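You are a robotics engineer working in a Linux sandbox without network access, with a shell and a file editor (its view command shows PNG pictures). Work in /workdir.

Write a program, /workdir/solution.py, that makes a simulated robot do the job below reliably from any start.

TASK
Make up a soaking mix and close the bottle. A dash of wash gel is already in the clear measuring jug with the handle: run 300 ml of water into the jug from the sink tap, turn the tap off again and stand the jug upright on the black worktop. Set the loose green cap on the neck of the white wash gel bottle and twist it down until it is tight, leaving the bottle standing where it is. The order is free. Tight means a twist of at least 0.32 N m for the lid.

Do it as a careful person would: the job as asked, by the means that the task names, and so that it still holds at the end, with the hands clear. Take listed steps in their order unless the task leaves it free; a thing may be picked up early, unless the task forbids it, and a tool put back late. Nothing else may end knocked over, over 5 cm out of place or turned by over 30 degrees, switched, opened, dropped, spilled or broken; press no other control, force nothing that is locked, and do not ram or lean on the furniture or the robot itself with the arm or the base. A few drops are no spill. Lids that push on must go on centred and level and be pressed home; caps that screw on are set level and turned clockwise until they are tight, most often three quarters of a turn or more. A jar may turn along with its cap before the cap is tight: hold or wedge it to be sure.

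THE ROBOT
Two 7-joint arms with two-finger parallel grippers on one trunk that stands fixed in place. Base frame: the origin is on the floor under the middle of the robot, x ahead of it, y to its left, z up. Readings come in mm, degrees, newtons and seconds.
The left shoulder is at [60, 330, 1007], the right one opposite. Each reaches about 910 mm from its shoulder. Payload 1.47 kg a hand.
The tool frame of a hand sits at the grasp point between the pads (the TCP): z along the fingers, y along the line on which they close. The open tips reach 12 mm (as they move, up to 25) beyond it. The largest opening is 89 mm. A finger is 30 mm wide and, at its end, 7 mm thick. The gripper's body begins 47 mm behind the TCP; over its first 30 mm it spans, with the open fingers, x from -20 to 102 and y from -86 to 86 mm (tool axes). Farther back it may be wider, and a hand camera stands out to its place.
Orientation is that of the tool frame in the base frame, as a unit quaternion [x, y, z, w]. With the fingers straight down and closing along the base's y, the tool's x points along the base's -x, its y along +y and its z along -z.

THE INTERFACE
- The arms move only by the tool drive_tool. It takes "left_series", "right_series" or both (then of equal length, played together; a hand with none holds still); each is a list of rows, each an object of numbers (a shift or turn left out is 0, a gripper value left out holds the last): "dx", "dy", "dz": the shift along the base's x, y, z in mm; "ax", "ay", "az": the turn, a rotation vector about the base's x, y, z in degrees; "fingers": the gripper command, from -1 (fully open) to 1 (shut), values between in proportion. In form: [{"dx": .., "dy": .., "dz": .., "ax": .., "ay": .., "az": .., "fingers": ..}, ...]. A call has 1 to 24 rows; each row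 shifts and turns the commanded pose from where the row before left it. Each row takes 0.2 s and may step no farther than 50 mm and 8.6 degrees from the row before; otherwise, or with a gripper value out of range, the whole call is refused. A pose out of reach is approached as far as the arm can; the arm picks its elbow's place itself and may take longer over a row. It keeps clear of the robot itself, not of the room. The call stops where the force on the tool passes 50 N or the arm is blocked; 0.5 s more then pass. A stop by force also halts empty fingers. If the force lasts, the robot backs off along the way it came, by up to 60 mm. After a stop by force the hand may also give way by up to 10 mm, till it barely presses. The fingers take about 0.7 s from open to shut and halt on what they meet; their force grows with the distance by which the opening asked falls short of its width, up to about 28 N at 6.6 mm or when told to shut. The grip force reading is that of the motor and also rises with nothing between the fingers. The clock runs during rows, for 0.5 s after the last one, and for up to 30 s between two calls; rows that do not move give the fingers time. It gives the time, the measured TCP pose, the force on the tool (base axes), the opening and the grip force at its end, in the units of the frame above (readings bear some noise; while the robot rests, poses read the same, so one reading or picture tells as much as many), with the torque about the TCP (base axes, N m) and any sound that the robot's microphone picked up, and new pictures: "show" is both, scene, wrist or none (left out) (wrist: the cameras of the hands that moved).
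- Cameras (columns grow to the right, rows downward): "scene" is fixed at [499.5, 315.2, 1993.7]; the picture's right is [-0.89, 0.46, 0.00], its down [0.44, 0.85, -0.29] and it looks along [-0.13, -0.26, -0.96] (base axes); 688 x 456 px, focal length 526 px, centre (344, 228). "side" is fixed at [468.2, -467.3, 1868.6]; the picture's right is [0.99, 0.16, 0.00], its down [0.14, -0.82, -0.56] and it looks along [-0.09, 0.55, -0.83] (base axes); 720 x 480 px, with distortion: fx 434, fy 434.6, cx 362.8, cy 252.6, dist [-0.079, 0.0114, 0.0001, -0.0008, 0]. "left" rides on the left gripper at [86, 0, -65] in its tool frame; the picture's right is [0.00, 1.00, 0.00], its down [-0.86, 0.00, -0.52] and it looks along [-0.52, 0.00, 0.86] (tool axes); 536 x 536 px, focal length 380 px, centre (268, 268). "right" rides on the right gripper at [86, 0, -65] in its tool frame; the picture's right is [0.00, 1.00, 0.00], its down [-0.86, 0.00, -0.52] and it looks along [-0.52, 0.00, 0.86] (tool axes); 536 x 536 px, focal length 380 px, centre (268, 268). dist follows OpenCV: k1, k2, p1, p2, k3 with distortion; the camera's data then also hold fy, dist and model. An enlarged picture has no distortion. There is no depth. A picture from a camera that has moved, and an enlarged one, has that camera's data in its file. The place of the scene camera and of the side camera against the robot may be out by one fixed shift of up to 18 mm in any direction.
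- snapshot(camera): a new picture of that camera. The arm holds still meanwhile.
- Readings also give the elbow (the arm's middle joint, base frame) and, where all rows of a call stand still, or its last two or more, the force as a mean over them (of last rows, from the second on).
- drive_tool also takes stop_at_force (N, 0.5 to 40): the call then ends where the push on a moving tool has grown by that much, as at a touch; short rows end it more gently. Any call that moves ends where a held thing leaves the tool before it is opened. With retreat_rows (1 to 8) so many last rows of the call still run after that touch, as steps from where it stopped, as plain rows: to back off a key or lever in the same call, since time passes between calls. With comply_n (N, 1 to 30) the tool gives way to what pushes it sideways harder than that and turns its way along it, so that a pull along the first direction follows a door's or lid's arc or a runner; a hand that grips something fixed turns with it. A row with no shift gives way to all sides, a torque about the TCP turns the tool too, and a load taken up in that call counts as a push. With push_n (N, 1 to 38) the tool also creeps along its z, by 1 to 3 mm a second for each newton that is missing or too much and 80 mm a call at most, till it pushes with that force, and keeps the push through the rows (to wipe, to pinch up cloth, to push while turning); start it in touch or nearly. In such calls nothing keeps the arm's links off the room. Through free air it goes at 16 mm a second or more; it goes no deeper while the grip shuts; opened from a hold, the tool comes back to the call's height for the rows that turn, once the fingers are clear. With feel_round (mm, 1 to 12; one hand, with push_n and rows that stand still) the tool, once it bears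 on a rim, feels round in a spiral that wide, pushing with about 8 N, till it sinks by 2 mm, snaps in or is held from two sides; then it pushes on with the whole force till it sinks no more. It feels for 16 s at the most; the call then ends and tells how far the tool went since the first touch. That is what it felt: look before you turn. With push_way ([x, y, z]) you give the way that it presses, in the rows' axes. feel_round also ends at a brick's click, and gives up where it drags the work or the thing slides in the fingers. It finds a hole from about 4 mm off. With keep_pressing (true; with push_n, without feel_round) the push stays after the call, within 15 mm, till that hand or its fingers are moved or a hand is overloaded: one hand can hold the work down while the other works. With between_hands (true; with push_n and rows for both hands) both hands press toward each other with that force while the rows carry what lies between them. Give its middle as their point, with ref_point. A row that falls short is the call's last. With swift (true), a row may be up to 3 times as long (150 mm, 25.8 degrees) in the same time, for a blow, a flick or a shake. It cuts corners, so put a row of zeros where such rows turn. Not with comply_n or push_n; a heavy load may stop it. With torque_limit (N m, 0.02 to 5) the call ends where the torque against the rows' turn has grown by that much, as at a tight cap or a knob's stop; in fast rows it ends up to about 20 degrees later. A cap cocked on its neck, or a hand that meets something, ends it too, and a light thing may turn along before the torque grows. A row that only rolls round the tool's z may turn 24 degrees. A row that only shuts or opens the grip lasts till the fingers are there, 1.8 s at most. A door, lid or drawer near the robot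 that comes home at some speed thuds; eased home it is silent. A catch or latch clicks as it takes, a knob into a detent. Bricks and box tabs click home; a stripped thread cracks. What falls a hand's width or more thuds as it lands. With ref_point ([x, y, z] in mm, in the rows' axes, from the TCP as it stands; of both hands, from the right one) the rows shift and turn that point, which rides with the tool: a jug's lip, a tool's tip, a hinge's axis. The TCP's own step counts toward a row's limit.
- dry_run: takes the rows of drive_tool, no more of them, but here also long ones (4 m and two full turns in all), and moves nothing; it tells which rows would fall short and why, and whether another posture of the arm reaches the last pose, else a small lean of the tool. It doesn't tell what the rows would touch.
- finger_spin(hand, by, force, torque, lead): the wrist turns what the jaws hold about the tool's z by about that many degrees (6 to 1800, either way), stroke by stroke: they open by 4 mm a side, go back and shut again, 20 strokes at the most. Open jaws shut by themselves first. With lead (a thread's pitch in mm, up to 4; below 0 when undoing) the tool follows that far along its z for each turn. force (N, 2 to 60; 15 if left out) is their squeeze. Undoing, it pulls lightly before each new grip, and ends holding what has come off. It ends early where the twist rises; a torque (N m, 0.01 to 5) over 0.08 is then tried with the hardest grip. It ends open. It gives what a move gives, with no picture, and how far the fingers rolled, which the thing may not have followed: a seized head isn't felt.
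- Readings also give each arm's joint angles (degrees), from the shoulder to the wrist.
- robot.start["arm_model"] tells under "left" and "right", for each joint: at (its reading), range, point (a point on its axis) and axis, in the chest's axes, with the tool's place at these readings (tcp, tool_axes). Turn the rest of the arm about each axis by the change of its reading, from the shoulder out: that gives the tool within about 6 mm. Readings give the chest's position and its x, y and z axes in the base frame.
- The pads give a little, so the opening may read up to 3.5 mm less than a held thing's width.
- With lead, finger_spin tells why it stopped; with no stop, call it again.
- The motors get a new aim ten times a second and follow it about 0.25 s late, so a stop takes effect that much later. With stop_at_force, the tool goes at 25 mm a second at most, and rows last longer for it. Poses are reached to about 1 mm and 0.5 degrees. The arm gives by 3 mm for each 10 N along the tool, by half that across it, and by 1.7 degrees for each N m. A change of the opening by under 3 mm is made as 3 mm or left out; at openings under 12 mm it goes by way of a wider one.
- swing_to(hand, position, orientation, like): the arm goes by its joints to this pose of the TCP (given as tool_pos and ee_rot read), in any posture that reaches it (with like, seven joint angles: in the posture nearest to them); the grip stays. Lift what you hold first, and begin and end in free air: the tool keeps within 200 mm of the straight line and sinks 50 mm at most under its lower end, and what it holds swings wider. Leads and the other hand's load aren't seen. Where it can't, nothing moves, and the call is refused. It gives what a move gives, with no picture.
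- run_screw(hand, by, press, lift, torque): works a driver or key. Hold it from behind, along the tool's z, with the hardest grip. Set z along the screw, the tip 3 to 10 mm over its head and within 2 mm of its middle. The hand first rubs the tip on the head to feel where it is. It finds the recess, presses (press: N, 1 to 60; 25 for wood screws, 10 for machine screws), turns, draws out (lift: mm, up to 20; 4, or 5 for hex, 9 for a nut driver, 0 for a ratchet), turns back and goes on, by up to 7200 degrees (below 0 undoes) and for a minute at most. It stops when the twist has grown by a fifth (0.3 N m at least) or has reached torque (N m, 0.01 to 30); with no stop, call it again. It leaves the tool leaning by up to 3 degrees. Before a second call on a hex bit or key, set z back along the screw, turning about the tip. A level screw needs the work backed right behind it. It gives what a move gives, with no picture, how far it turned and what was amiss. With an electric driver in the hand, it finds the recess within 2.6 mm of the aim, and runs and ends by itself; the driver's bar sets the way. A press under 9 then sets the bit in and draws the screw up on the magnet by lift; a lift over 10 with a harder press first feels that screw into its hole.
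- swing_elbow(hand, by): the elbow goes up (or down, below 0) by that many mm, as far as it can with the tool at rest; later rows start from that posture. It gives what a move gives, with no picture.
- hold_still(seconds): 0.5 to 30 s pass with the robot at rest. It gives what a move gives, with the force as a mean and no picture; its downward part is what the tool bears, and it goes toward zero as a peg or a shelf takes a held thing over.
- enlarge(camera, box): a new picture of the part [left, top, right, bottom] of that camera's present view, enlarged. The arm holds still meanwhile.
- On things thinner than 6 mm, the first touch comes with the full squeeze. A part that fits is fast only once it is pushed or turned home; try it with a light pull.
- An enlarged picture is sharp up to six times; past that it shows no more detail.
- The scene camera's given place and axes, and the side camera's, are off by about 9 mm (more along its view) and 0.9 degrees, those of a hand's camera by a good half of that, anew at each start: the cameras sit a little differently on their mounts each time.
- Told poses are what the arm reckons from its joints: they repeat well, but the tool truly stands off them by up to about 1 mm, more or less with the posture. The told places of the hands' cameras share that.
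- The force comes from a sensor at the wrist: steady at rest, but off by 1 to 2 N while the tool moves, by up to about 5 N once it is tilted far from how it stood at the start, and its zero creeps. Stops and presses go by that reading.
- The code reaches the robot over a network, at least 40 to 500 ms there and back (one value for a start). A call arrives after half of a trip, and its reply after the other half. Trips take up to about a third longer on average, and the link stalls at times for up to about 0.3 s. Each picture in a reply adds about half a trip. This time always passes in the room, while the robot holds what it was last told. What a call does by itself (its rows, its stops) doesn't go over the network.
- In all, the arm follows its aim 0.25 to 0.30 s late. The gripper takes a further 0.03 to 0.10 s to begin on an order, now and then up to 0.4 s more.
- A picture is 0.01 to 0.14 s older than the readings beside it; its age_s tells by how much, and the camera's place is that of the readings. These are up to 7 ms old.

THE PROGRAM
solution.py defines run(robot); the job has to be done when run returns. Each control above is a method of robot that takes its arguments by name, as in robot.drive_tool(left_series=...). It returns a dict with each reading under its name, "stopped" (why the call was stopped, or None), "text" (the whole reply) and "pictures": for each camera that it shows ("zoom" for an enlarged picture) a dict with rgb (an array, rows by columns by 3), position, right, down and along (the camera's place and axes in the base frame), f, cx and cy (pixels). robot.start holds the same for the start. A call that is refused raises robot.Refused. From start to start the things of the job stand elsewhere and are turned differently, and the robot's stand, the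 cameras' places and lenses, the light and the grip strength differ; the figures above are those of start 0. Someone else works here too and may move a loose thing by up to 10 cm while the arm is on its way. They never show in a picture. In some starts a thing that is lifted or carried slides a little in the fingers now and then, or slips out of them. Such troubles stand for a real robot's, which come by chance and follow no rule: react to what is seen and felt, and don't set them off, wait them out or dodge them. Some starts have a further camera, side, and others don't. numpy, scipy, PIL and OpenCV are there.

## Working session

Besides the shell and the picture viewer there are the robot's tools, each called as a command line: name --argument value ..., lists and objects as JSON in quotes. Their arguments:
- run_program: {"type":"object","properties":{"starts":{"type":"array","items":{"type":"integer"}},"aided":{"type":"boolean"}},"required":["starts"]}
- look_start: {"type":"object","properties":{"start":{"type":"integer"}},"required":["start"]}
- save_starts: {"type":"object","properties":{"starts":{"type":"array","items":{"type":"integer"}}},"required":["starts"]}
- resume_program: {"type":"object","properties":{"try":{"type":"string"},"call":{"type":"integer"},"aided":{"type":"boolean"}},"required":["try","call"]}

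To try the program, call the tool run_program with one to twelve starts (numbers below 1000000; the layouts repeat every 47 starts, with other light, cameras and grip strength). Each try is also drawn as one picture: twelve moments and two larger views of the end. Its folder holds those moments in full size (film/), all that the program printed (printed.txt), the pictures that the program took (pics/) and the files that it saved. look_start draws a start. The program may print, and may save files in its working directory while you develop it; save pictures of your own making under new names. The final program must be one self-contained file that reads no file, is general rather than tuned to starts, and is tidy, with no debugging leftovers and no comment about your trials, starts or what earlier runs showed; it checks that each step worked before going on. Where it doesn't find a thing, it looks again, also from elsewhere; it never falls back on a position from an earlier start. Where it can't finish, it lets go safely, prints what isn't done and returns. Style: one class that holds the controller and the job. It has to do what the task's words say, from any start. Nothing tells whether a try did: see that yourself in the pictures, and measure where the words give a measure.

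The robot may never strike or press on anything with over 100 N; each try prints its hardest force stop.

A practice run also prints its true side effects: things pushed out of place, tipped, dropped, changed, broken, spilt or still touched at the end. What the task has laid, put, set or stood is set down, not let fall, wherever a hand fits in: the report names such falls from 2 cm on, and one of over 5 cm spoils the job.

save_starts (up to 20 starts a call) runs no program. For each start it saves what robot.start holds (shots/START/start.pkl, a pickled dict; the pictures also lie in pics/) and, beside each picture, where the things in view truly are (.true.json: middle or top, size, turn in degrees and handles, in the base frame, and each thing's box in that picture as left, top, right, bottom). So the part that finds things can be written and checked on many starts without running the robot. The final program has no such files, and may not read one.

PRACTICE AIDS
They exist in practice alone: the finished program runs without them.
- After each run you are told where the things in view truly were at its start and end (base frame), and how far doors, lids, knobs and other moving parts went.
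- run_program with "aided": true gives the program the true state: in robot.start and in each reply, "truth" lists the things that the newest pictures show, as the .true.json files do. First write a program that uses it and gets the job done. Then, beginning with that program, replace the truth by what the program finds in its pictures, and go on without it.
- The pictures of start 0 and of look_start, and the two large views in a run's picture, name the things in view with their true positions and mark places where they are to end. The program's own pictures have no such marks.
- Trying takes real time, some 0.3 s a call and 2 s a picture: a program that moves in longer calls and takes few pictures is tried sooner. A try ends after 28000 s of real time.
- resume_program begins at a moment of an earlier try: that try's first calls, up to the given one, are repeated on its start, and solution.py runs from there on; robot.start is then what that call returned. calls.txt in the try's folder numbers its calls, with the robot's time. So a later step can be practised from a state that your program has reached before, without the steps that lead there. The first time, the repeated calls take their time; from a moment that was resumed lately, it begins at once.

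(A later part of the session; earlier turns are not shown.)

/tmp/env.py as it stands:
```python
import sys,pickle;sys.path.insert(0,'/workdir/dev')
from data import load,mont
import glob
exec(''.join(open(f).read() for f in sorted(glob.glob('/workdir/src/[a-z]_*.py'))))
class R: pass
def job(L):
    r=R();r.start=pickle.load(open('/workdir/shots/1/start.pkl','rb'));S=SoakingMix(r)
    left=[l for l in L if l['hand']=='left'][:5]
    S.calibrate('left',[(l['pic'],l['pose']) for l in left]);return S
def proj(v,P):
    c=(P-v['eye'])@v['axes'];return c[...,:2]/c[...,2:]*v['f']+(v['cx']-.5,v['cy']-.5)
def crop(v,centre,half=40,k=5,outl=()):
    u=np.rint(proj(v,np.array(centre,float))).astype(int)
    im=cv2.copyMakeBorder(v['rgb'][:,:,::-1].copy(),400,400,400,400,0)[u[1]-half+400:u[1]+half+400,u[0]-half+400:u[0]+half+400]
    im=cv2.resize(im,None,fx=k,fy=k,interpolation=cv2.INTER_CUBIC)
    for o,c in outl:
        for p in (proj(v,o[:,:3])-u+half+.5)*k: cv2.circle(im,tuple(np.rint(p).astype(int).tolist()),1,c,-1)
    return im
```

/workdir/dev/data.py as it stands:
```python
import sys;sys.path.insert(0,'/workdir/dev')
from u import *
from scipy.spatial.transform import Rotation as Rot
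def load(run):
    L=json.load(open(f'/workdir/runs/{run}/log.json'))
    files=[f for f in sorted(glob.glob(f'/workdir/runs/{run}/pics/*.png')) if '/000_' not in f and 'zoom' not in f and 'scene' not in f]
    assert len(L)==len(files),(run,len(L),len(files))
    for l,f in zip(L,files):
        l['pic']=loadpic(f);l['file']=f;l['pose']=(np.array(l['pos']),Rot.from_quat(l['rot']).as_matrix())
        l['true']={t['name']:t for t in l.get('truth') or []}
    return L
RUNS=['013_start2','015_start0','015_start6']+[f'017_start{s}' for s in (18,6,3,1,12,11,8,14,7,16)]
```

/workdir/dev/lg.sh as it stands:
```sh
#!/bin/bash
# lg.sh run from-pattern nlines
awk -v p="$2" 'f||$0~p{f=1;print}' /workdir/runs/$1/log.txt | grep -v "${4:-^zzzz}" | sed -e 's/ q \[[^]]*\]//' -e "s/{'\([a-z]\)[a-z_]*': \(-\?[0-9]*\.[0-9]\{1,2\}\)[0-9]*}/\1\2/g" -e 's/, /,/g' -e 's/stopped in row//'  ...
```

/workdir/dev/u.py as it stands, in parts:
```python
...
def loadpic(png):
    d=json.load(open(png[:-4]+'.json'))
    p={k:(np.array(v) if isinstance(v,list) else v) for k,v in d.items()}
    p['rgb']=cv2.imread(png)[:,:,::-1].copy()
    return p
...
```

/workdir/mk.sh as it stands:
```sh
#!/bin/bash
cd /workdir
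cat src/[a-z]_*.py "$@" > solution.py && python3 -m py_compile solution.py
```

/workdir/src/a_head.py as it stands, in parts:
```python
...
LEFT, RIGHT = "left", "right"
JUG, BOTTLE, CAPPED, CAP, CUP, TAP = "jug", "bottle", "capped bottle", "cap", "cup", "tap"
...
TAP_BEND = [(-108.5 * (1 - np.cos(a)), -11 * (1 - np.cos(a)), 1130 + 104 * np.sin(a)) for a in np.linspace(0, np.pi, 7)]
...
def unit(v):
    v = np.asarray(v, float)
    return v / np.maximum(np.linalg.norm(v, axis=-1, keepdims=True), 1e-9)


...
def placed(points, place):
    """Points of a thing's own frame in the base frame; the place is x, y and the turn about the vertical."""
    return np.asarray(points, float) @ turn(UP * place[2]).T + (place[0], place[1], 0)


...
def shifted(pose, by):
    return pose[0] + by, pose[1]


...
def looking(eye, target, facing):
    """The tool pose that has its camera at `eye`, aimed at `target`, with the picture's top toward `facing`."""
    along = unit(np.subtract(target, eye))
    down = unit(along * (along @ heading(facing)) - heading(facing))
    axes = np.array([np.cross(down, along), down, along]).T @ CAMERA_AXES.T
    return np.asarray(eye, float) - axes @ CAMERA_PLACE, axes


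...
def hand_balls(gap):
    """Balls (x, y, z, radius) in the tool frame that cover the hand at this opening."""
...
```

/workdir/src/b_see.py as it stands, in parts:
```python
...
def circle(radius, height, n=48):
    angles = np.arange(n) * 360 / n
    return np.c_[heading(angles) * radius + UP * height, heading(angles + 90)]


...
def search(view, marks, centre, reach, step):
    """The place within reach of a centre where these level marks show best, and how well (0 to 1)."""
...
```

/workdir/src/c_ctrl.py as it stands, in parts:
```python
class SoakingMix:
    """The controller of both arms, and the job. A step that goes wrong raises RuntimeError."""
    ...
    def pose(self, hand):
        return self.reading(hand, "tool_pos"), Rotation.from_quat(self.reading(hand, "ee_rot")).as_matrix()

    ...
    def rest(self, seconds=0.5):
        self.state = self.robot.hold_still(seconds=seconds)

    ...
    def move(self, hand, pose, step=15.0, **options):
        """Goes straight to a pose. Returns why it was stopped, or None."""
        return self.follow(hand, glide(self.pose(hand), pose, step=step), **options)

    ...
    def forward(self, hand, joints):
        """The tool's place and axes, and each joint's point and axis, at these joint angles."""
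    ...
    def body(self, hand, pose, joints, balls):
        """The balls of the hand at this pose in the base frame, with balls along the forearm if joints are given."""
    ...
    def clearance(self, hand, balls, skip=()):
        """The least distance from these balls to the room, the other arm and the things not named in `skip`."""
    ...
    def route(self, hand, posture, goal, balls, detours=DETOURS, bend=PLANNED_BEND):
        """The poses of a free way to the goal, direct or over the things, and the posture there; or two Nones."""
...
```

```bash
cd /workdir && dev/lg.sh 031_start66 '>> turn_cap_over' 110 'locate\|settled' | sed -e "s/('measuring ju'[^)]*)//" -e "s/('wash gel bot'[^)]*)//" -e "s/('sink tap'[^)]*)//" | cut -c1-190; grep "<< survey" runs/031_start66/log.txt | cut -c1-220
```

```text
>> turn_cap_over
 327.5 r n=1 f-0.30 [546.2,-377.1,1315.0] F [0.6,-0.4,0.2] T [0.05,0.1,0.06] g 58.1 0.1 
 331.3 r n=16 [389.0,-77.9,1301.3] F [0.0,-0.3,0.7] T [-0.06,0.03,-0.04] g 58.1 0.0 
 334.8 l n=14 [389.5,49.3,1299.8] F [-0.2,-4.2,3.1] T [0.36,-0.04,0.02] g 36.7 26.2 
 335.6 l n=1 [390.3,48.2,1299.7] F [-0.3,-4.5,2.9] T [0.32,-0.05,0.05] g 36.7 26.3 
 339.8 r n=18 s6.0 [389.6,12.3,1298.9] F [0.2,-0.1,0.2] T [0.0,0.03,-0.01] g 58.1 0.2 
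 340.6 r n=1 [389.7,12.0,1298.8] F [0.2,-0.1,0.2] T [0.0,0.03,-0.01] g 58.1 0.0 
 341.5 r n=1 [389.6,12.0,1300.0] F [0.4,-0.1,0.4] T [-0.02,0.03,0.02] g 58.1 0.0 
 343.2 r n=1 f1.0 [389.7,11.9,1300.1] F [0.4,-0.4,0.4] T [-0.04,0.03,0.11] g 37.4 27.9 
 344.3 l n=1 f-0.30 [390.3,48.3,1299.7] F [-0.4,-4.1,2.9] T [0.32,-0.03,0.06] g 58.1 0.1 
 346.3 l n=7 [390.5,138.3,1299.9] F [-0.7,-4.5,3.1] T [0.33,-0.04,0.07] g 58.1 0.0 
 349.7 l n=14 [385.5,382.2,1317.9] F [0.1,1.5,-0.9] T [-0.2,-0.08,-0.15] g 58.1 0.1 
>> clear_hands
>> set_down
>> plan_stand
<< plan_stand (array([358.19927793, 12.52102415, 48.9610003 ]),(array([358.19927793, 12.52102415,94 cpu 0.0 water 0.0
 354.3 r n=19 [357.4,12.2,978.8] F [0.8,0.2,0.6] T [0.0,0.12,-0.01] g 37.4 27.6 
 359.0 r n=24 s3.0 [357.9,11.9,944.3] F [0.5,-0.2,0.6] T [0.03,0.12,0.0] g 37.4 27.5 STOP 20 (right hand): the force on the tool changed by as much as was asked; the comm
 360.0 r n=1 f-0.33 [357.9,11.9,944.3] F [0.5,-0.1,0.2] T [0.04,0.1,0.0] g 59.7 0.1 
 361.6 r n=5 [357.2,11.4,1009.7] F [0.6,-0.3,0.3] T [0.05,0.11,-0.01] g 59.7 0.1 
<< set_down None cpu 0.1 water 0.0
 366.9 r n=19 [547.4,-376.0,1315.4] F [0.3,-0.3,0.2] T [0.04,0.07,0.04] g 59.7 0.0 
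 367.7 l n=1 [385.7,381.9,1317.9] F [0.0,1.5,-0.7] T [-0.19,-0.05,-0.14] g 58.1 0.1 
<< clear_hands None cpu 0.1 water 0.0
<< turn_cap_over None cpu 0.3 water 0.0
!! set_cap_on RuntimeError('the cap did not go over the neck')
!! close_bottle RuntimeError('the cap did not go over the neck')
>> close_bottle
>> survey
 368.5 l n=1 [386.8,382.1,1318.1] F [0.4,1.3,-0.9] T [-0.17,-0.04,-0.14] g 58.1 0.2 
 PIC 10 [,,]
 371.7 l n=5 [550.5,392.2,1284.8] F [0.4,1.7,-1.4] T [-0.2,-0.08,-0.18] g 58.1 0.1 
 PIC 11 [,,]
 375.2 l n=8 [553.6,137.4,1285.4] F [-0.6,1.4,-0.5] T [-0.19,-0.11,-0.12] g 58.1 0.0 
 PIC 12 [,,,('lid',[358.0,13.0,928.0],1
 378.3 l n=5 [388.5,118.2,1317.4] F [-0.2,1.1,-1.2] T [-0.18,-0.11,-0.1] g 58.1 0.0 
 PIC 13 [,,,('lid',[358.0,13.0,928.0],1
<< survey {'tap': [738.8,-276.7,0.1],'cup': [620.9,150.0,0.0],'cap': [357.6,11.6,0.0],'jug': [737.0,322.4,174.0],'bottle': [490.3,143.9,0.0]} cpu 0.6 water 0.0
>> set_down
<< set_down None cpu 0.0 water 0.0
>> set_cap_on
>> plan_cap
<< plan_cap (-46.95208314408811,0,-23.399240894723995) cpu 0.1 water 0.0
>> take_cap
 381.0 l n=1 f-0.30 [388.6,118.0,1317.7] F [-0.7,0.9,-0.7] T [-0.15,-0.14,-0.07] g 58.1 0.0 
 383.6 l n=10 [357.6,12.1,1005.9] F [-0.4,-0.2,0.3] T [0.04,-0.08,-0.01] g 58.1 0.0 
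 PIC 14 [,,('lid',[358.0,13.0,928.0],110.0,0),('sink tap',[724.0,-333.0,997.0],0.
 388.2 l n=13 s6.0 [359.0,13.2,946.7] F [-0.1,-0.3,0.2] T [0.04,-0.03,-0.01] g 58.1 0.0 
 389.7 l n=1 f1.0 [359.0,13.3,946.7] F [-0.1,0.0,0.1] T [0.01,-0.02,-0.01] g 37.1 28.0 
 391.4 l n=5 [358.9,13.9,1006.9] F [0.1,-0.1,0.1] T [0.02,0.01,-0.01] g 37.1 27.6 
<< take_cap None cpu 0.1 water 0.0
 394.2 l n=11 [444.6,163.4,1176.6] F [-0.2,-0.4,0.0] T [0.05,-0.04,0.0] g 37.1 27.5 
 PIC 15 [,,('lid',[444.0,163.0,1158.0],134.0,1),('sink tap',[724.0,-333.0,997.0],
>> cap_in_hand
 align [ 0.1 -0.5 -0.2] 0.63
<< cap_in_hand [ 0.34260653 0.08773841 26.8914386 ] cpu 0.0 water 0.0
 399.4 l n=10 s3.0 [490.5,145.8,1148.5] F [0.1,0.3,0.4] T [-0.06,0.0,0.01] g 36.7 27.6 
>> feel_for_neck
 400.2 l n=1 [490.4,145.7,1148.6] F [0.0,0.2,0.2] T [-0.04,-0.02,0.0] g 36.7 27.1 
 401.0 l n=1 [491.0,145.1,1149.4] F [0.0,0.1,0.2] T [-0.02,-0.02,-0.01] g 36.7 27.4 
 401.9 l n=1 [490.1,144.5,1148.5] F [0.1,0.1,0.4] T [-0.01,0.0,0.0] g 36.7 27.5 
 402.7 l n=1 [491.0,144.8,1148.6] F [0.2,0.0,0.1] T [-0.01,0.03,0.0] g 36.7 27.9 
 404.8 l n=20 s2.0 [491.0,145.2,1143.8] F [0.0,0.2,0.4] T [-0.03,0.02,-0.01] g 36.7 27.2 STOP 7 the force on the tool changed by as much as was asked; the commanded pose 
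 405.6 l n=1 [490.8,145.0,1148.2] F [0.0,0.0,0.0] T [0.0,0.0,-0.01] g 36.7 27.0 
 406.5 l n=1 [490.2,145.0,1148.2] F [0.0,0.1,0.3] T [-0.02,0.0,-0.01] g 36.7 27.3 
 407.4 l n=1 [489.7,146.0,1148.5] F [0.0,0.0,0.1] T [0.0,0.0,0.0] g 36.7 27.7 
 408.2 l n=1 [489.9,144.6,1149.1] F [0.1,0.1,0.2] T [-0.01,0.0,0.0] g 36.7 27.4 
 409.1 l n=1 [489.6,145.7,1149.1] F [-0.2,0.0,0.2] T [-0.01,-0.03,-0.01] g 36.7 27.3 
 411.0 l n=20 s2.0 [489.9,145.8,1144.1] F [-0.3,-0.1,0.5] T [0.0,-0.05,0.0] g 36.7 27.4 STOP 7 the force on the tool changed by as much as was asked; the commanded pose n
 411.8 l n=1 [489.8,145.9,1148.4] F [-0.5,-0.1,0.2] T [0.02,-0.09,0.0] g 36.7 27.3 
 412.7 l n=1 [491.3,144.7,1148.2] F [0.0,0.1,-0.1] T [-0.02,-0.03,-0.01] g 36.7 27.4 
 413.5 l n=1 [491.4,144.7,1148.3] F [-0.2,0.2,-0.2] T [-0.03,-0.04,-0.01] g 36.7 27.6 
 414.3 l n=1 [492.1,143.7,1149.4] F [-0.1,0.0,0.2] T [0.0,-0.02,0.0] g 36.7 27.7 
 415.1 l n=1 [492.1,143.7,1149.3] F [-0.2,0.1,0.3] T [-0.02,-0.04,0.0] g 36.7 27.3 
 416.0 l n=1 [491.6,144.7,1148.0] F [-0.2,-0.2,0.3] T [0.02,-0.05,0.0] g 36.7 27.3 
 419.4 l n=19 s2.0 [491.9,144.5,1134.6] F [-0.2,-0.1,0.1] T [-0.04,-0.01,0.0] g 36.7 27.6 STOP 14 the force on the tool changed by as much as was asked; the commanded pos
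<< feel_for_neck 10.291438598275818 cpu 0.1 water 0.0
 420.4 l n=1 f-0.17 [491.9,144.5,1134.6] F [-0.1,0.1,-0.1] T [-0.02,-0.02,0.0] g 51.9 0.1 
 421.7 l n=3 [491.8,144.2,1174.8] F [-0.3,0.0,0.0] T [0.0,-0.05,0.0] g 51.9 0.0 
<< set_cap_on None cpu 0.4 water 0.0
 422.5 l n=1 f-0.17 [492.0,144.6,1174.7] F [-0.1,0.0,0.0] T [0.0,-0.04,0.0] g 51.9 0.0 
>> plan_strokes
<< plan_strokes (26.741704522082827,0,100) cpu 0.0 water 0.0
 424.8 l n=8 [446.5,122.3,1176.1] F [0.0,-0.1,0.2] T [0.03,-0.01,0.0] g 51.9 0.2 
 PIC 16 [,,('lid',[490.0,143.0,1116.0],132.0,0),('sink tap',[724.0,-333.0,997.0],
>> hold_bottle
 429.4 r n=1 f-1.0 [547.8,-377.5,1315.2] F [0.8,-0.2,0.4] T [0.01,0.14,0.04] g 88.5 0.1 
 434.2 r n=19 [480.6,65.3,1046.7] F [0.4,0.0,0.2] T [0.0,0.04,0.03] g 88.5 0.1 STOP 19 (right hand): the arm was blocked (forearm on something outside); the commanded pos
 438.6 r n=19 [548.1,-377.6,1315.7] F [0.1,-0.5,-0.1] T [0.07,0.02,0.05] g 88.5 0.1 
!! hold_bottle RuntimeError('the right hand did not arrive: 19 (right hand): the arm was blocked (forearm on something outside); the commanded pose is now the measured on
!! close_bottle RuntimeError('the right hand did not arrive: 19 (right hand): the arm was blocked (forearm on something outside); the commanded pose is now the measured o
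>> close_bottle
>> survey
 441.3 l n=10 [386.1,381.6,1317.9] F [0.5,1.2,-1.3] T [-0.15,-0.06,-0.11] g 51.9 0.1 
 PIC 17 [,,('lid',[490.0,143.0,1116.0],132.0,0),('sink tap',[724.0,-333.0,997.0],
 445.2 l n=5 [549.3,392.6,1287.0] F [0.1,1.5,-1.4] T [-0.19,-0.11,-0.17] g 51.9 0.0 
 PIC 18 [,,('lid',[490.0,143.0,1116.0],132.0,0),('sink tap',[724.0,-333.0,997.0],
 449.5 l n=8 [554.7,137.7,1284.8] F [-0.4,0.8,-0.8] T [-0.15,-0.11,-0.07] g 51.9 0.0 
 PIC 19 [,,('lid',[490.0,143.0,1116.0],132.0,0),('sink tap',[724.0,-333.0,997.0],
 453.2 l n=5 [388.8,116.4,1318.0] F [-0.3,1.0,-0.6] T [-0.16,-0.08,-0.09] g 51.9 0.0 
 PIC 20 [,,('lid',[490.0,143.0,1116.0],132.0,0),('sink tap',[724.0,-333.0,997.0],
<< survey {'tap': [738.8,-276.7,0.1],'cup': [620.6,150.5,0.0],'jug': [737.7,322.7,174.0],'bottle': [490.5,143.5,0.0]} cpu 0.6 water 0.0
>> set_down
<< set_down None cpu 0.0 water 0.0
 456.6 l n=1 f-0.17 [388.9,116.5,1318.1] F [-0.4,0.9,-0.6] T [-0.13,-0.09,-0.08] g 51.9 0.1 
>> plan_strokes
<< plan_strokes (26.563867562551124,0,100) cpu 0.0 water 0.0
 459.1 l n=9 [444.8,120.9,1176.8] F [-0.5,-0.5,-0.2] T [0.07,-0.08,0.01] g 51.9 0.1 
 PIC 21 [,,('lid',[490.0,143.0,1116.0],132.0,0),('sink tap',[724.0,-333.0,997.0],
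>> hold_bottle
<< survey {'tap': [738.8, -276.7, 0.1], 'cup': [621.0, 150.1, 0.0], 'cap': [512.7, 336.0, 0.0], 'jug': [737.6, 322.3, 174.0], 'bottle': [490.7, 144.2, 0.0]} cpu 0.6 water 0.0
<< survey {'tap': [738.8, -276.7, 0.1], 'cup': [620.9, 150.0, 0.0], 'cap': [357.6, 11.6, 0.0], 'jug': [737.0, 322.4, 174.0], 'bottle': [490.3, 143.9, 0.0]} cpu 0.6 water 0.0
<< survey {'tap': [738.8, -276.7, 0.1], 'cup': [620.6, 150.5, 0.0], 'jug': [737.7, 322.7, 174.0], 'bottle': [490.5, 143.5, 0.0]} cpu 0.6 water 0.0
```

View /workdir/runs/031_start66/film.png

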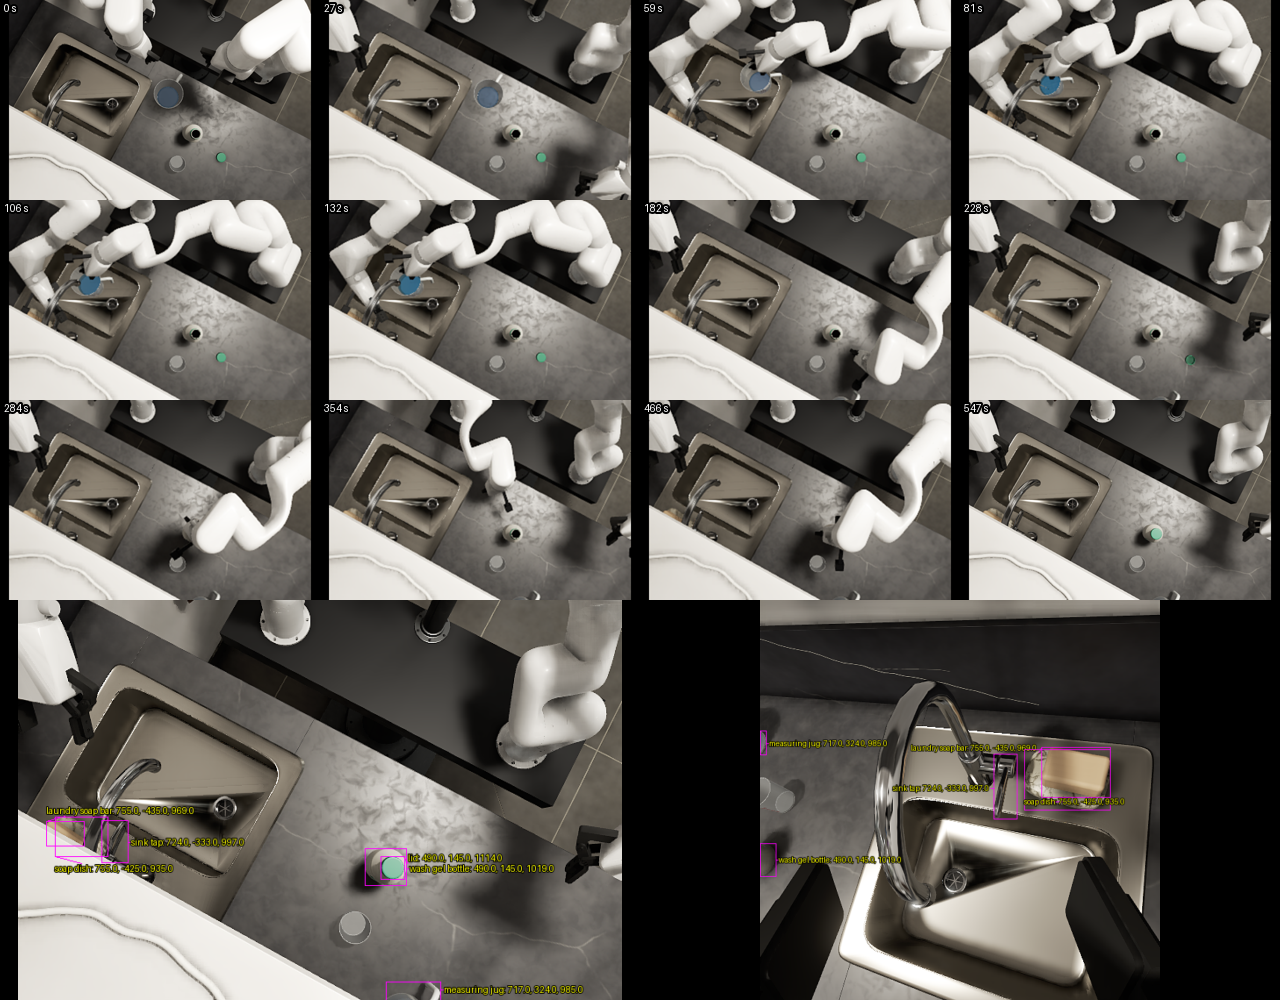

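```bash
cd /workdir && grep -n -B3 -A3 "forearm on" runs/031_start66/log.txt | head -12 | cut -c1-330; grep -l "blocked" runs/02[5-9]*/log.txt runs/03*/log.txt; grep -h "blocked" runs/02[5-9]*/log.txt | grep -v '^!!' | cut -c1-300; cat > /tmp/v.py <<'E'
exec(open('/tmp/env.py').read())
import re
r=R();r.start=pickle.load(open('/workdir/shots/19/start.pkl','rb'));S=SoakingMix(r)
t=open('/workdir/runs/031_start66/log.txt').read().splitlines()
k=[i for i,l in enumerate(t) if 'forearm on' in l][0]
q=lambda l:np.array(eval(re.search(r' q (\[[^]]*\])',l).group(1)),float)
S.places={TAP:np.array([738.8,-276.7,.1]),CUP:np.array([620.9,150,0]),JUG:np.array([737,322.4,174]),BOTTLE:np.array([490.3,143.9,0])}
j=q(t[k]);p,a,pts,ax=S.forward(RIGHT,j)
print(j,p.round(),a.round(2),pts.round(),sep='\n')
b=S.body(RIGHT,(p,a),j,hand_balls(88))
for x in b[-11:]: print(x.round(),round(S.clearance(RIGHT,x[None]),1))
print('tap',placed(np.array(TAP_BEND),S.places[TAP]).round())
j0=q(t[k-1]);p0,a0,_,_=S.forward(RIGHT,j0)
print('plan from',j0,S.route(RIGHT,((p0,a0),j0),(p,a),hand_balls(88))[1])
E
python3 /tmp/v.py
```

```text
237-     locate capped bottle [490.5 144.    0. ] 0.66
238->> hold_bottle
239- 429.4 r n=1  {'fingers': -1.0} [547.8, -377.5, 1315.2] F [0.8, -0.2, 0.4] T [0.01, 0.14, 0.04] g 88.5 0.1 q [35, -27, -37, 101, 10, 57, -16]  
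240: 434.2 r n=19   [480.6, 65.3, 1046.7] F [0.4, 0.0, 0.2] T [0.0, 0.04, 0.03] g 88.5 0.1 q [132, -83, -83, 136, 19, -4, -100]  STOP stopped in row 19 (right hand): the arm was blocked (forearm on something outside); the commanded pose is now the measured one
241- 438.6 r n=19   [548.1, -377.6, 1315.7] F [0.1, -0.5, -0.1] T [0.07, 0.02, 0.05] g 88.5 0.1 q [34, -26, -36, 101, 11, 57, -16]  
242:!! hold_bottle RuntimeError('the right hand did not arrive: stopped in row 19 (right hand): the arm was blocked (forearm on something outside); the commanded pose is now the measured one')
243:!! close_bottle RuntimeError('the right hand did not arrive: stopped in row 19 (right hand): the arm was blocked (forearm on something outside); the commanded pose is now the measured one')
244->> close_bottle
245->> survey
246- 441.3 l n=10   [386.1, 381.6, 1317.9] F [0.5, 1.2, -1.3] T [-0.15, -0.06, -0.11] g 51.9 0.1 q [-40, -42, 10, 104, 23, 85, -26]  
runs/026_start10/log.txt
runs/031_start66/log.txt
 226.4 r n=19   [488.6, 323.3, 1039.1] F [-0.2, -0.2, 1.0] T [-0.11, 0.08, -0.01] g 88.7 0.1 q [34, 58, 47, 88, 14, -54, -47]  STOP stopped in row 19 (right hand): the arm was blocked; the commanded pose is now the measured one
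 258.4 r n=19   [482.5, 328.7, 1049.8] F [0.1, -0.2, 0.7] T [-0.07, 0.06, 0.03] g 88.7 0.0 q [34, 58, 50, 87, 14, -54, -49]  STOP stopped in row 19 (right hand): the arm was blocked; the commanded pose is now the measured one
 286.9 r n=11   [498.2, 321.4, 1049.6] F [0.0, -0.3, 0.6] T [-0.06, 0.03, 0.02] g 88.7 0.2 q [25, 60, 56, 90, 4, -49, -49]  STOP stopped in row 11 (right hand): the arm was blocked; the commanded pose is now the measured one
 313.2 r n=1   [498.5, 322.4, 1050.5] F [0.0, -0.2, 0.5] T [-0.05, 0.03, 0.0] g 88.7 0.0 q [25, 61, 56, 89, 4, -49, -49]  STOP stopped in row 1 (right hand): the arm was blocked; the commanded pose is now the measured one
 339.7 r n=1   [497.1, 323.2, 1054.7] F [0.0, -0.1, 0.8] T [-0.08, 0.06, 0.0] g 88.7 0.1 q [26, 60, 55, 89, 3, -49, -48]  STOP stopped in row 1 (right hand): the arm was blocked (forearm on something outside); the commanded pose is now the measured one
 368.0 r n=1   [503.0, 319.7, 1054.0] F [-0.3, 0.1, 1.0] T [-0.09, 0.07, -0.03] g 88.7 0.2 q [27, 60, 54, 88, 5, -50, -48]  STOP stopped in row 1 (right hand): the arm was blocked (forearm on something outside); the commanded pose is now the measured one
 396.2 r n=1   [498.9, 323.3, 1049.9] F [-0.5, 0.0, 1.2] T [-0.11, 0.1, -0.05] g 88.7 0.1 q [30, 60, 53, 86, 10, -53, -50]  STOP stopped in row 1 (right hand): the arm was blocked; the commanded pose is now the measured one
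[ 132.  -83.  -83.  136.   19.   -4. -100.]
[ 477.   68. 1046.]
[[-0.01  1.    0.1 ]
 [ 0.02 -0.1   1.  ]
 [ 1.    0.02 -0.01]]
[[  60. -330. 1007.]
 [  60. -330. 1007.]
 [ 254. -546. 1043.]
 [ 293. -511. 1049.]
 [ 379. -171. 1061.]
 [ 379. -171. 1061.]
 [ 463.  -81. 1048.]]
[ 379. -171. 1061.   50.] 91.2
[ 377. -228. 1061.   50.] 91.4
[ 375. -284. 1062.   50.] 91.6
[ 374. -341. 1062.   50.] 91.8
[ 372. -398. 1062.   50.] 92.0
[ 371. -455. 1062.   50.] 92.2
[ 369. -512. 1062.   50.] 92.4
[ 371. -170. 1012.   50.] 41.8
[ 369. -230. 1012.   50.] 42.0
[ 367. -290. 1012.   50.] 42.3
[ 293. -511. 1049.   60.] 69.1
tap [[ 739. -277. 1130.]
 [ 724. -278. 1182.]
 [ 685. -282. 1220.]
 [ 630. -288. 1234.]
 [ 576. -293. 1220.]
 [ 536. -298. 1182.]
 [ 522. -299. 1130.]]
plan from [ 35. -27. -37. 101.  10.  57. -16.] ((array([ 477.14196251,   67.57857733, 1045.59163733]), array([[-0.01481431,  0.99519633,  0.09677403],
       [ 0.01611171, -0.09653436,  0.99519932],
       [ 0.99976064,  0.01630229, -0.01460407]])), array([ 132.13864642,  -81.28320597,  -80.85593887,  134.41084996,
         35.4905291 ,   -3.06820952, -113.79752474]))
```

```bash
cd /workdir && awk '$2>424 && $2<442' runs/031_start66/calls.txt; head -3 runs/031_start66/calls.txt; cat > dev/peek.py <<'E'
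def run(robot):
    j=SoakingMix(robot)
    print({k:v for k,v in robot.start.items() if k.startswith('right')})
    robot.snapshot(camera='scene')
    try: robot.snapshot(camera='side')
    except Exception as e: print(e)
    j.move(LEFT,shifted(j.pose(LEFT),(0,60,110)),30)
    for eye,tg in (((330,200,1380),(360,-330,1000)),((250,180,1200),(350,-350,1000))):
        j.move(LEFT,looking(eye,tg,-90),30);j.rest();robot.snapshot(camera='left')
E
./mk.sh dev/peek.py
```

```text
325 424.8 s drive_tool
326 425.9 s hold_still
327 426.0 s snapshot
328 429.4 s drive_tool
329 434.2 s drive_tool
330 438.6 s drive_tool
331 441.3 s drive_tool
1 0.8 s drive_tool
2 1.9 s hold_still
3 2.0 s snapshot
```

resume_program --try "031_start66" --call 329

```text
start 66: the program ran to its end; ended at 444 s after 9 calls; force stops 0; side effects: none; picture: runs/032_start66/film.png
truly, at the start (base frame, mm): measuring jug middle [385.0, -4.0, 985.0], turned 175.0 degrees; wash gel bottle middle [491.0, 144.0, 1019.0], turned 153.0 degrees
truly, at the end (base frame, mm): measuring jug middle [717.0, 324.0, 985.0], turned 174.0 degrees; wash gel bottle middle [490.0, 143.0, 1019.0], turned 152.0 degrees; lid middle [490.0, 143.0, 1116.0], turned 136.0 degrees; dosing cup middle [621.0, 150.0, 955.0], turned -90.0 degrees
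truly, parts that move: sink tap turns from 0 (shut) to 50 (open) degrees: 0 at the start, 0 to 0 on the way, 0 at the end
{'right_tool_pos': [479.3, 64.9, 1050.9], 'right_ee_rot': [0.525, 0.477, 0.526, -0.469], 'right_wrist_force': [0.1, -0.2, 0.3], 'right_wrist_torque': [0.0, 0.03, -0.02], 'right_finger_gap': 88.5, 'right_grasp_force': 0.1, 'right_joint angles': [131.6, -83.3, -82.7, 136.1, 17.5, -4.1, -98.1], 'right_elbow': [292.0, -513.1, 1047.8], "right joints allow a turn about the tool's z of": [320.0, -150.0]}
```

```bash
cd /workdir && ls runs/032_start66/pics; python3 - <<'E'
import cv2,glob,numpy as np
fs=[f for f in sorted(glob.glob('runs/032_start66/pics/*.png')) if '000_' not in f]
ims=[cv2.imread(f) for f in fs];print(fs)
ims=[cv2.resize(i,None,fx=640/i.shape[0],fy=640/i.shape[0]) for i in ims]
top=ims[0];bot=np.hstack(ims[-2:]);W=max(top.shape[1],bot.shape[1])
pad=lambda i:cv2.copyMakeBorder(i,0,0,0,W-i.shape[1],0)
cv2.imwrite('/tmp/m.png',np.vstack([pad(top),pad(bot)]))
E
```

```text
374_scene.json
374_scene.png
375_side.json
375_side.png
379_left.json
379_left.png
382_left.json
382_left.png
['runs/032_start66/pics/374_scene.png', 'runs/032_start66/pics/375_side.png', 'runs/032_start66/pics/379_left.png', 'runs/032_start66/pics/382_left.png']
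```

View /tmp/m.png

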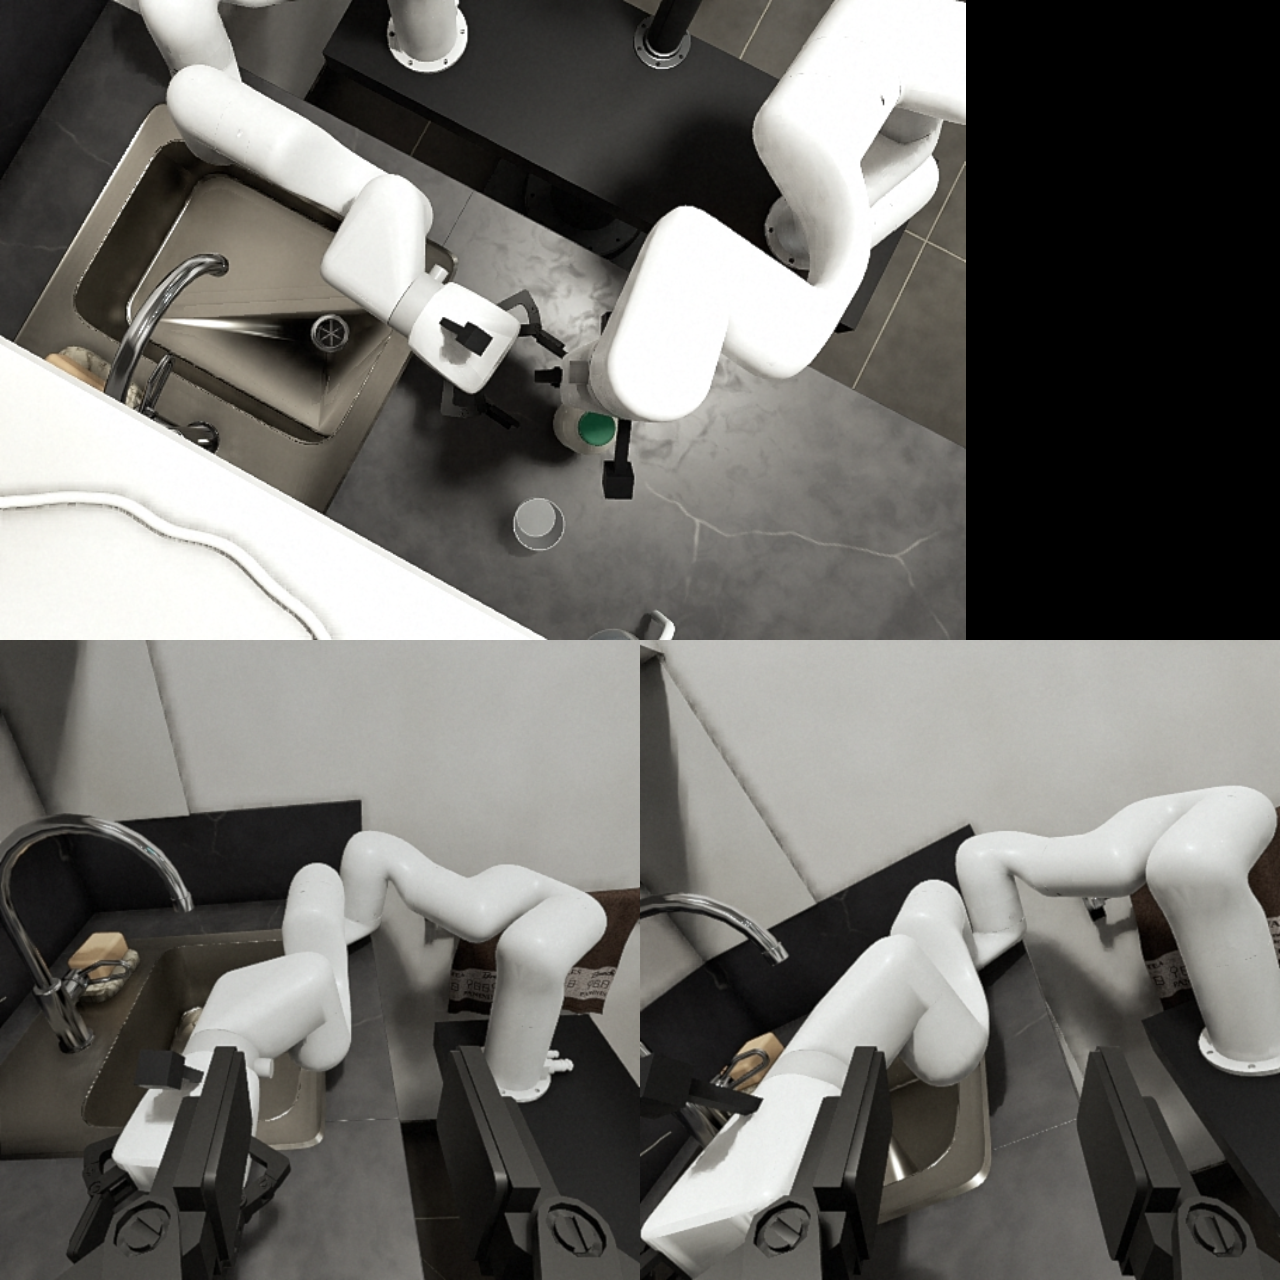

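```bash
cd /workdir && cat > /tmp/v.py <<'E'
exec(open('/tmp/env.py').read())
sys.path.insert(0,'/workdir/dev');from u import loadpic
r=R();r.start=pickle.load(open('/workdir/shots/19/start.pkl','rb'));S=SoakingMix(r)
for h in (LEFT,RIGHT):
    print(h,S.forward(h,np.zeros(7))[3].round(2).tolist(),S.forward(h,np.zeros(7))[2].round().tolist())
print(S.forward(RIGHT,np.array([34,58,47,88,14,-54,-47.]))[2:])
jr=np.array([131.6, -83.3, -82.7, 136.1, 17.5, -4.1, -98.1]);jl=None
import re
t=open('/workdir/runs/031_start66/log.txt').read().splitlines()
jl=np.array(eval(re.search(r' q (\[[^]]*\])',[l for l in t if l.startswith(' 424.8')][0]).group(1)),float)
ims=[]
for f in ('374_scene','375_side','379_left','382_left'):
    p=loadpic(f'/workdir/runs/032_start66/pics/{f}.png')
    v=dict(p,eye=np.array(p['position']),axes=np.array([p[k] for k in('right','down','along')]).T)
    im=cv2.resize(p['rgb'][:,:,::-1].copy(),None,fx=1.3,fy=1.3)
    for h,j in ((RIGHT,jr),(LEFT,jl)):
        if h==LEFT and 'left' in f: continue
        pl,a,pts,ax=S.forward(h,j)
        old=S.body(h,(pl,a),j,hand_balls(88))[-11:]
        along=unit(ax[4]*(ax[4]@(pts[3]-pts[4])));s=ax[3]*(1 if h==LEFT else -1)*float(sys.argv[1])
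        print(h,ax[3].round(2))
        new=np.array([(*(pts[3]+s*78),50),(*(pts[4]+along*342+s*78),50)])
        for B,c in ((old,(0,200,0)),(new,(0,0,255))):
            for b in B:
                d=(b[:3]-v['eye'])@v['axes'][:,2]
                if d>50: cv2.circle(im,tuple(np.rint(proj(v,b[:3])*1.3).astype(int).tolist()),int(b[3]*v['f']/d*1.3),c,1)
    ims.append(im)
W=1900
pad=lambda i,H:cv2.copyMakeBorder(i,0,H-i.shape[0],0,0,0)
top=np.hstack([pad(i,640) for i in ims[:2]]);bot=np.hstack(ims[2:])
cv2.imwrite('/tmp/m.png',np.vstack([cv2.copyMakeBorder(i,0,0,0,W-i.shape[1],0) for i in (top,bot)]))
E
python3 /tmp/v.py 1
```

```text
left [[0.0, 0.0, -1.0], [0.0, 1.0, 0.0], [0.0, -0.0, -1.0], [0.0, 1.0, 0.0], [0.0, -0.0, -1.0], [0.0, 1.0, 0.0], [0.0, 0.0, -1.0]] [[60.0, 330.0, 1007.0], [60.0, 330.0, 1007.0], [60.0, 330.0, 1300.0], [113.0, 330.0, 1300.0], [35.0, 330.0, 1642.0], [35.0, 330.0, 1642.0], [-41.0, 330.0, 1739.0]]
right [[0.0, 0.0, 1.0], [0.0, 1.0, 0.0], [0.0, 0.0, 1.0], [0.0, 1.0, 0.0], [-0.0, -0.0, 1.0], [0.0, 1.0, 0.0], [-0.0, -0.0, 1.0]] [[60.0, -330.0, 1007.0], [60.0, -330.0, 1007.0], [60.0, -330.0, 1300.0], [112.0, -330.0, 1300.0], [35.0, -330.0, 1642.0], [35.0, -330.0, 1642.0], [-41.0, -330.0, 1739.0]]
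(array([[  59.934     , -330.012     , 1007.        ],
       [  59.934     , -330.012     , 1007.        ],
       [ 265.95609276, -191.09311691, 1162.22915748],
       [ 260.27872552, -148.63791858, 1131.8888585 ],
       [ 285.94963947,  168.22310459,  982.87496675],
       [ 285.94963947,  168.22310459,  982.87496675],
       [ 391.6641329 ,  207.31470543, 1032.57026685]]), array([[ 0.        ,  0.        ,  1.        ],
       [-0.55907222,  0.82911896,  0.        ],
       [ 0.70310785,  0.47416376,  0.52991327],
       [-0.7025924 ,  0.34877389,  0.62025856],
       [-0.08465545,  0.82448957, -0.55950907],
       [-0.51089319,  0.44622913,  0.73475691],
       [ 0.64233721,  0.76619641, -0.01860026]]))
right [-0.17  0.    0.99]
left [0.07 0.92 0.4 ]
right [-0.17  0.    0.99]
left [0.07 0.92 0.4 ]
right [-0.17  0.    0.99]
right [-0.17  0.    0.99]
```

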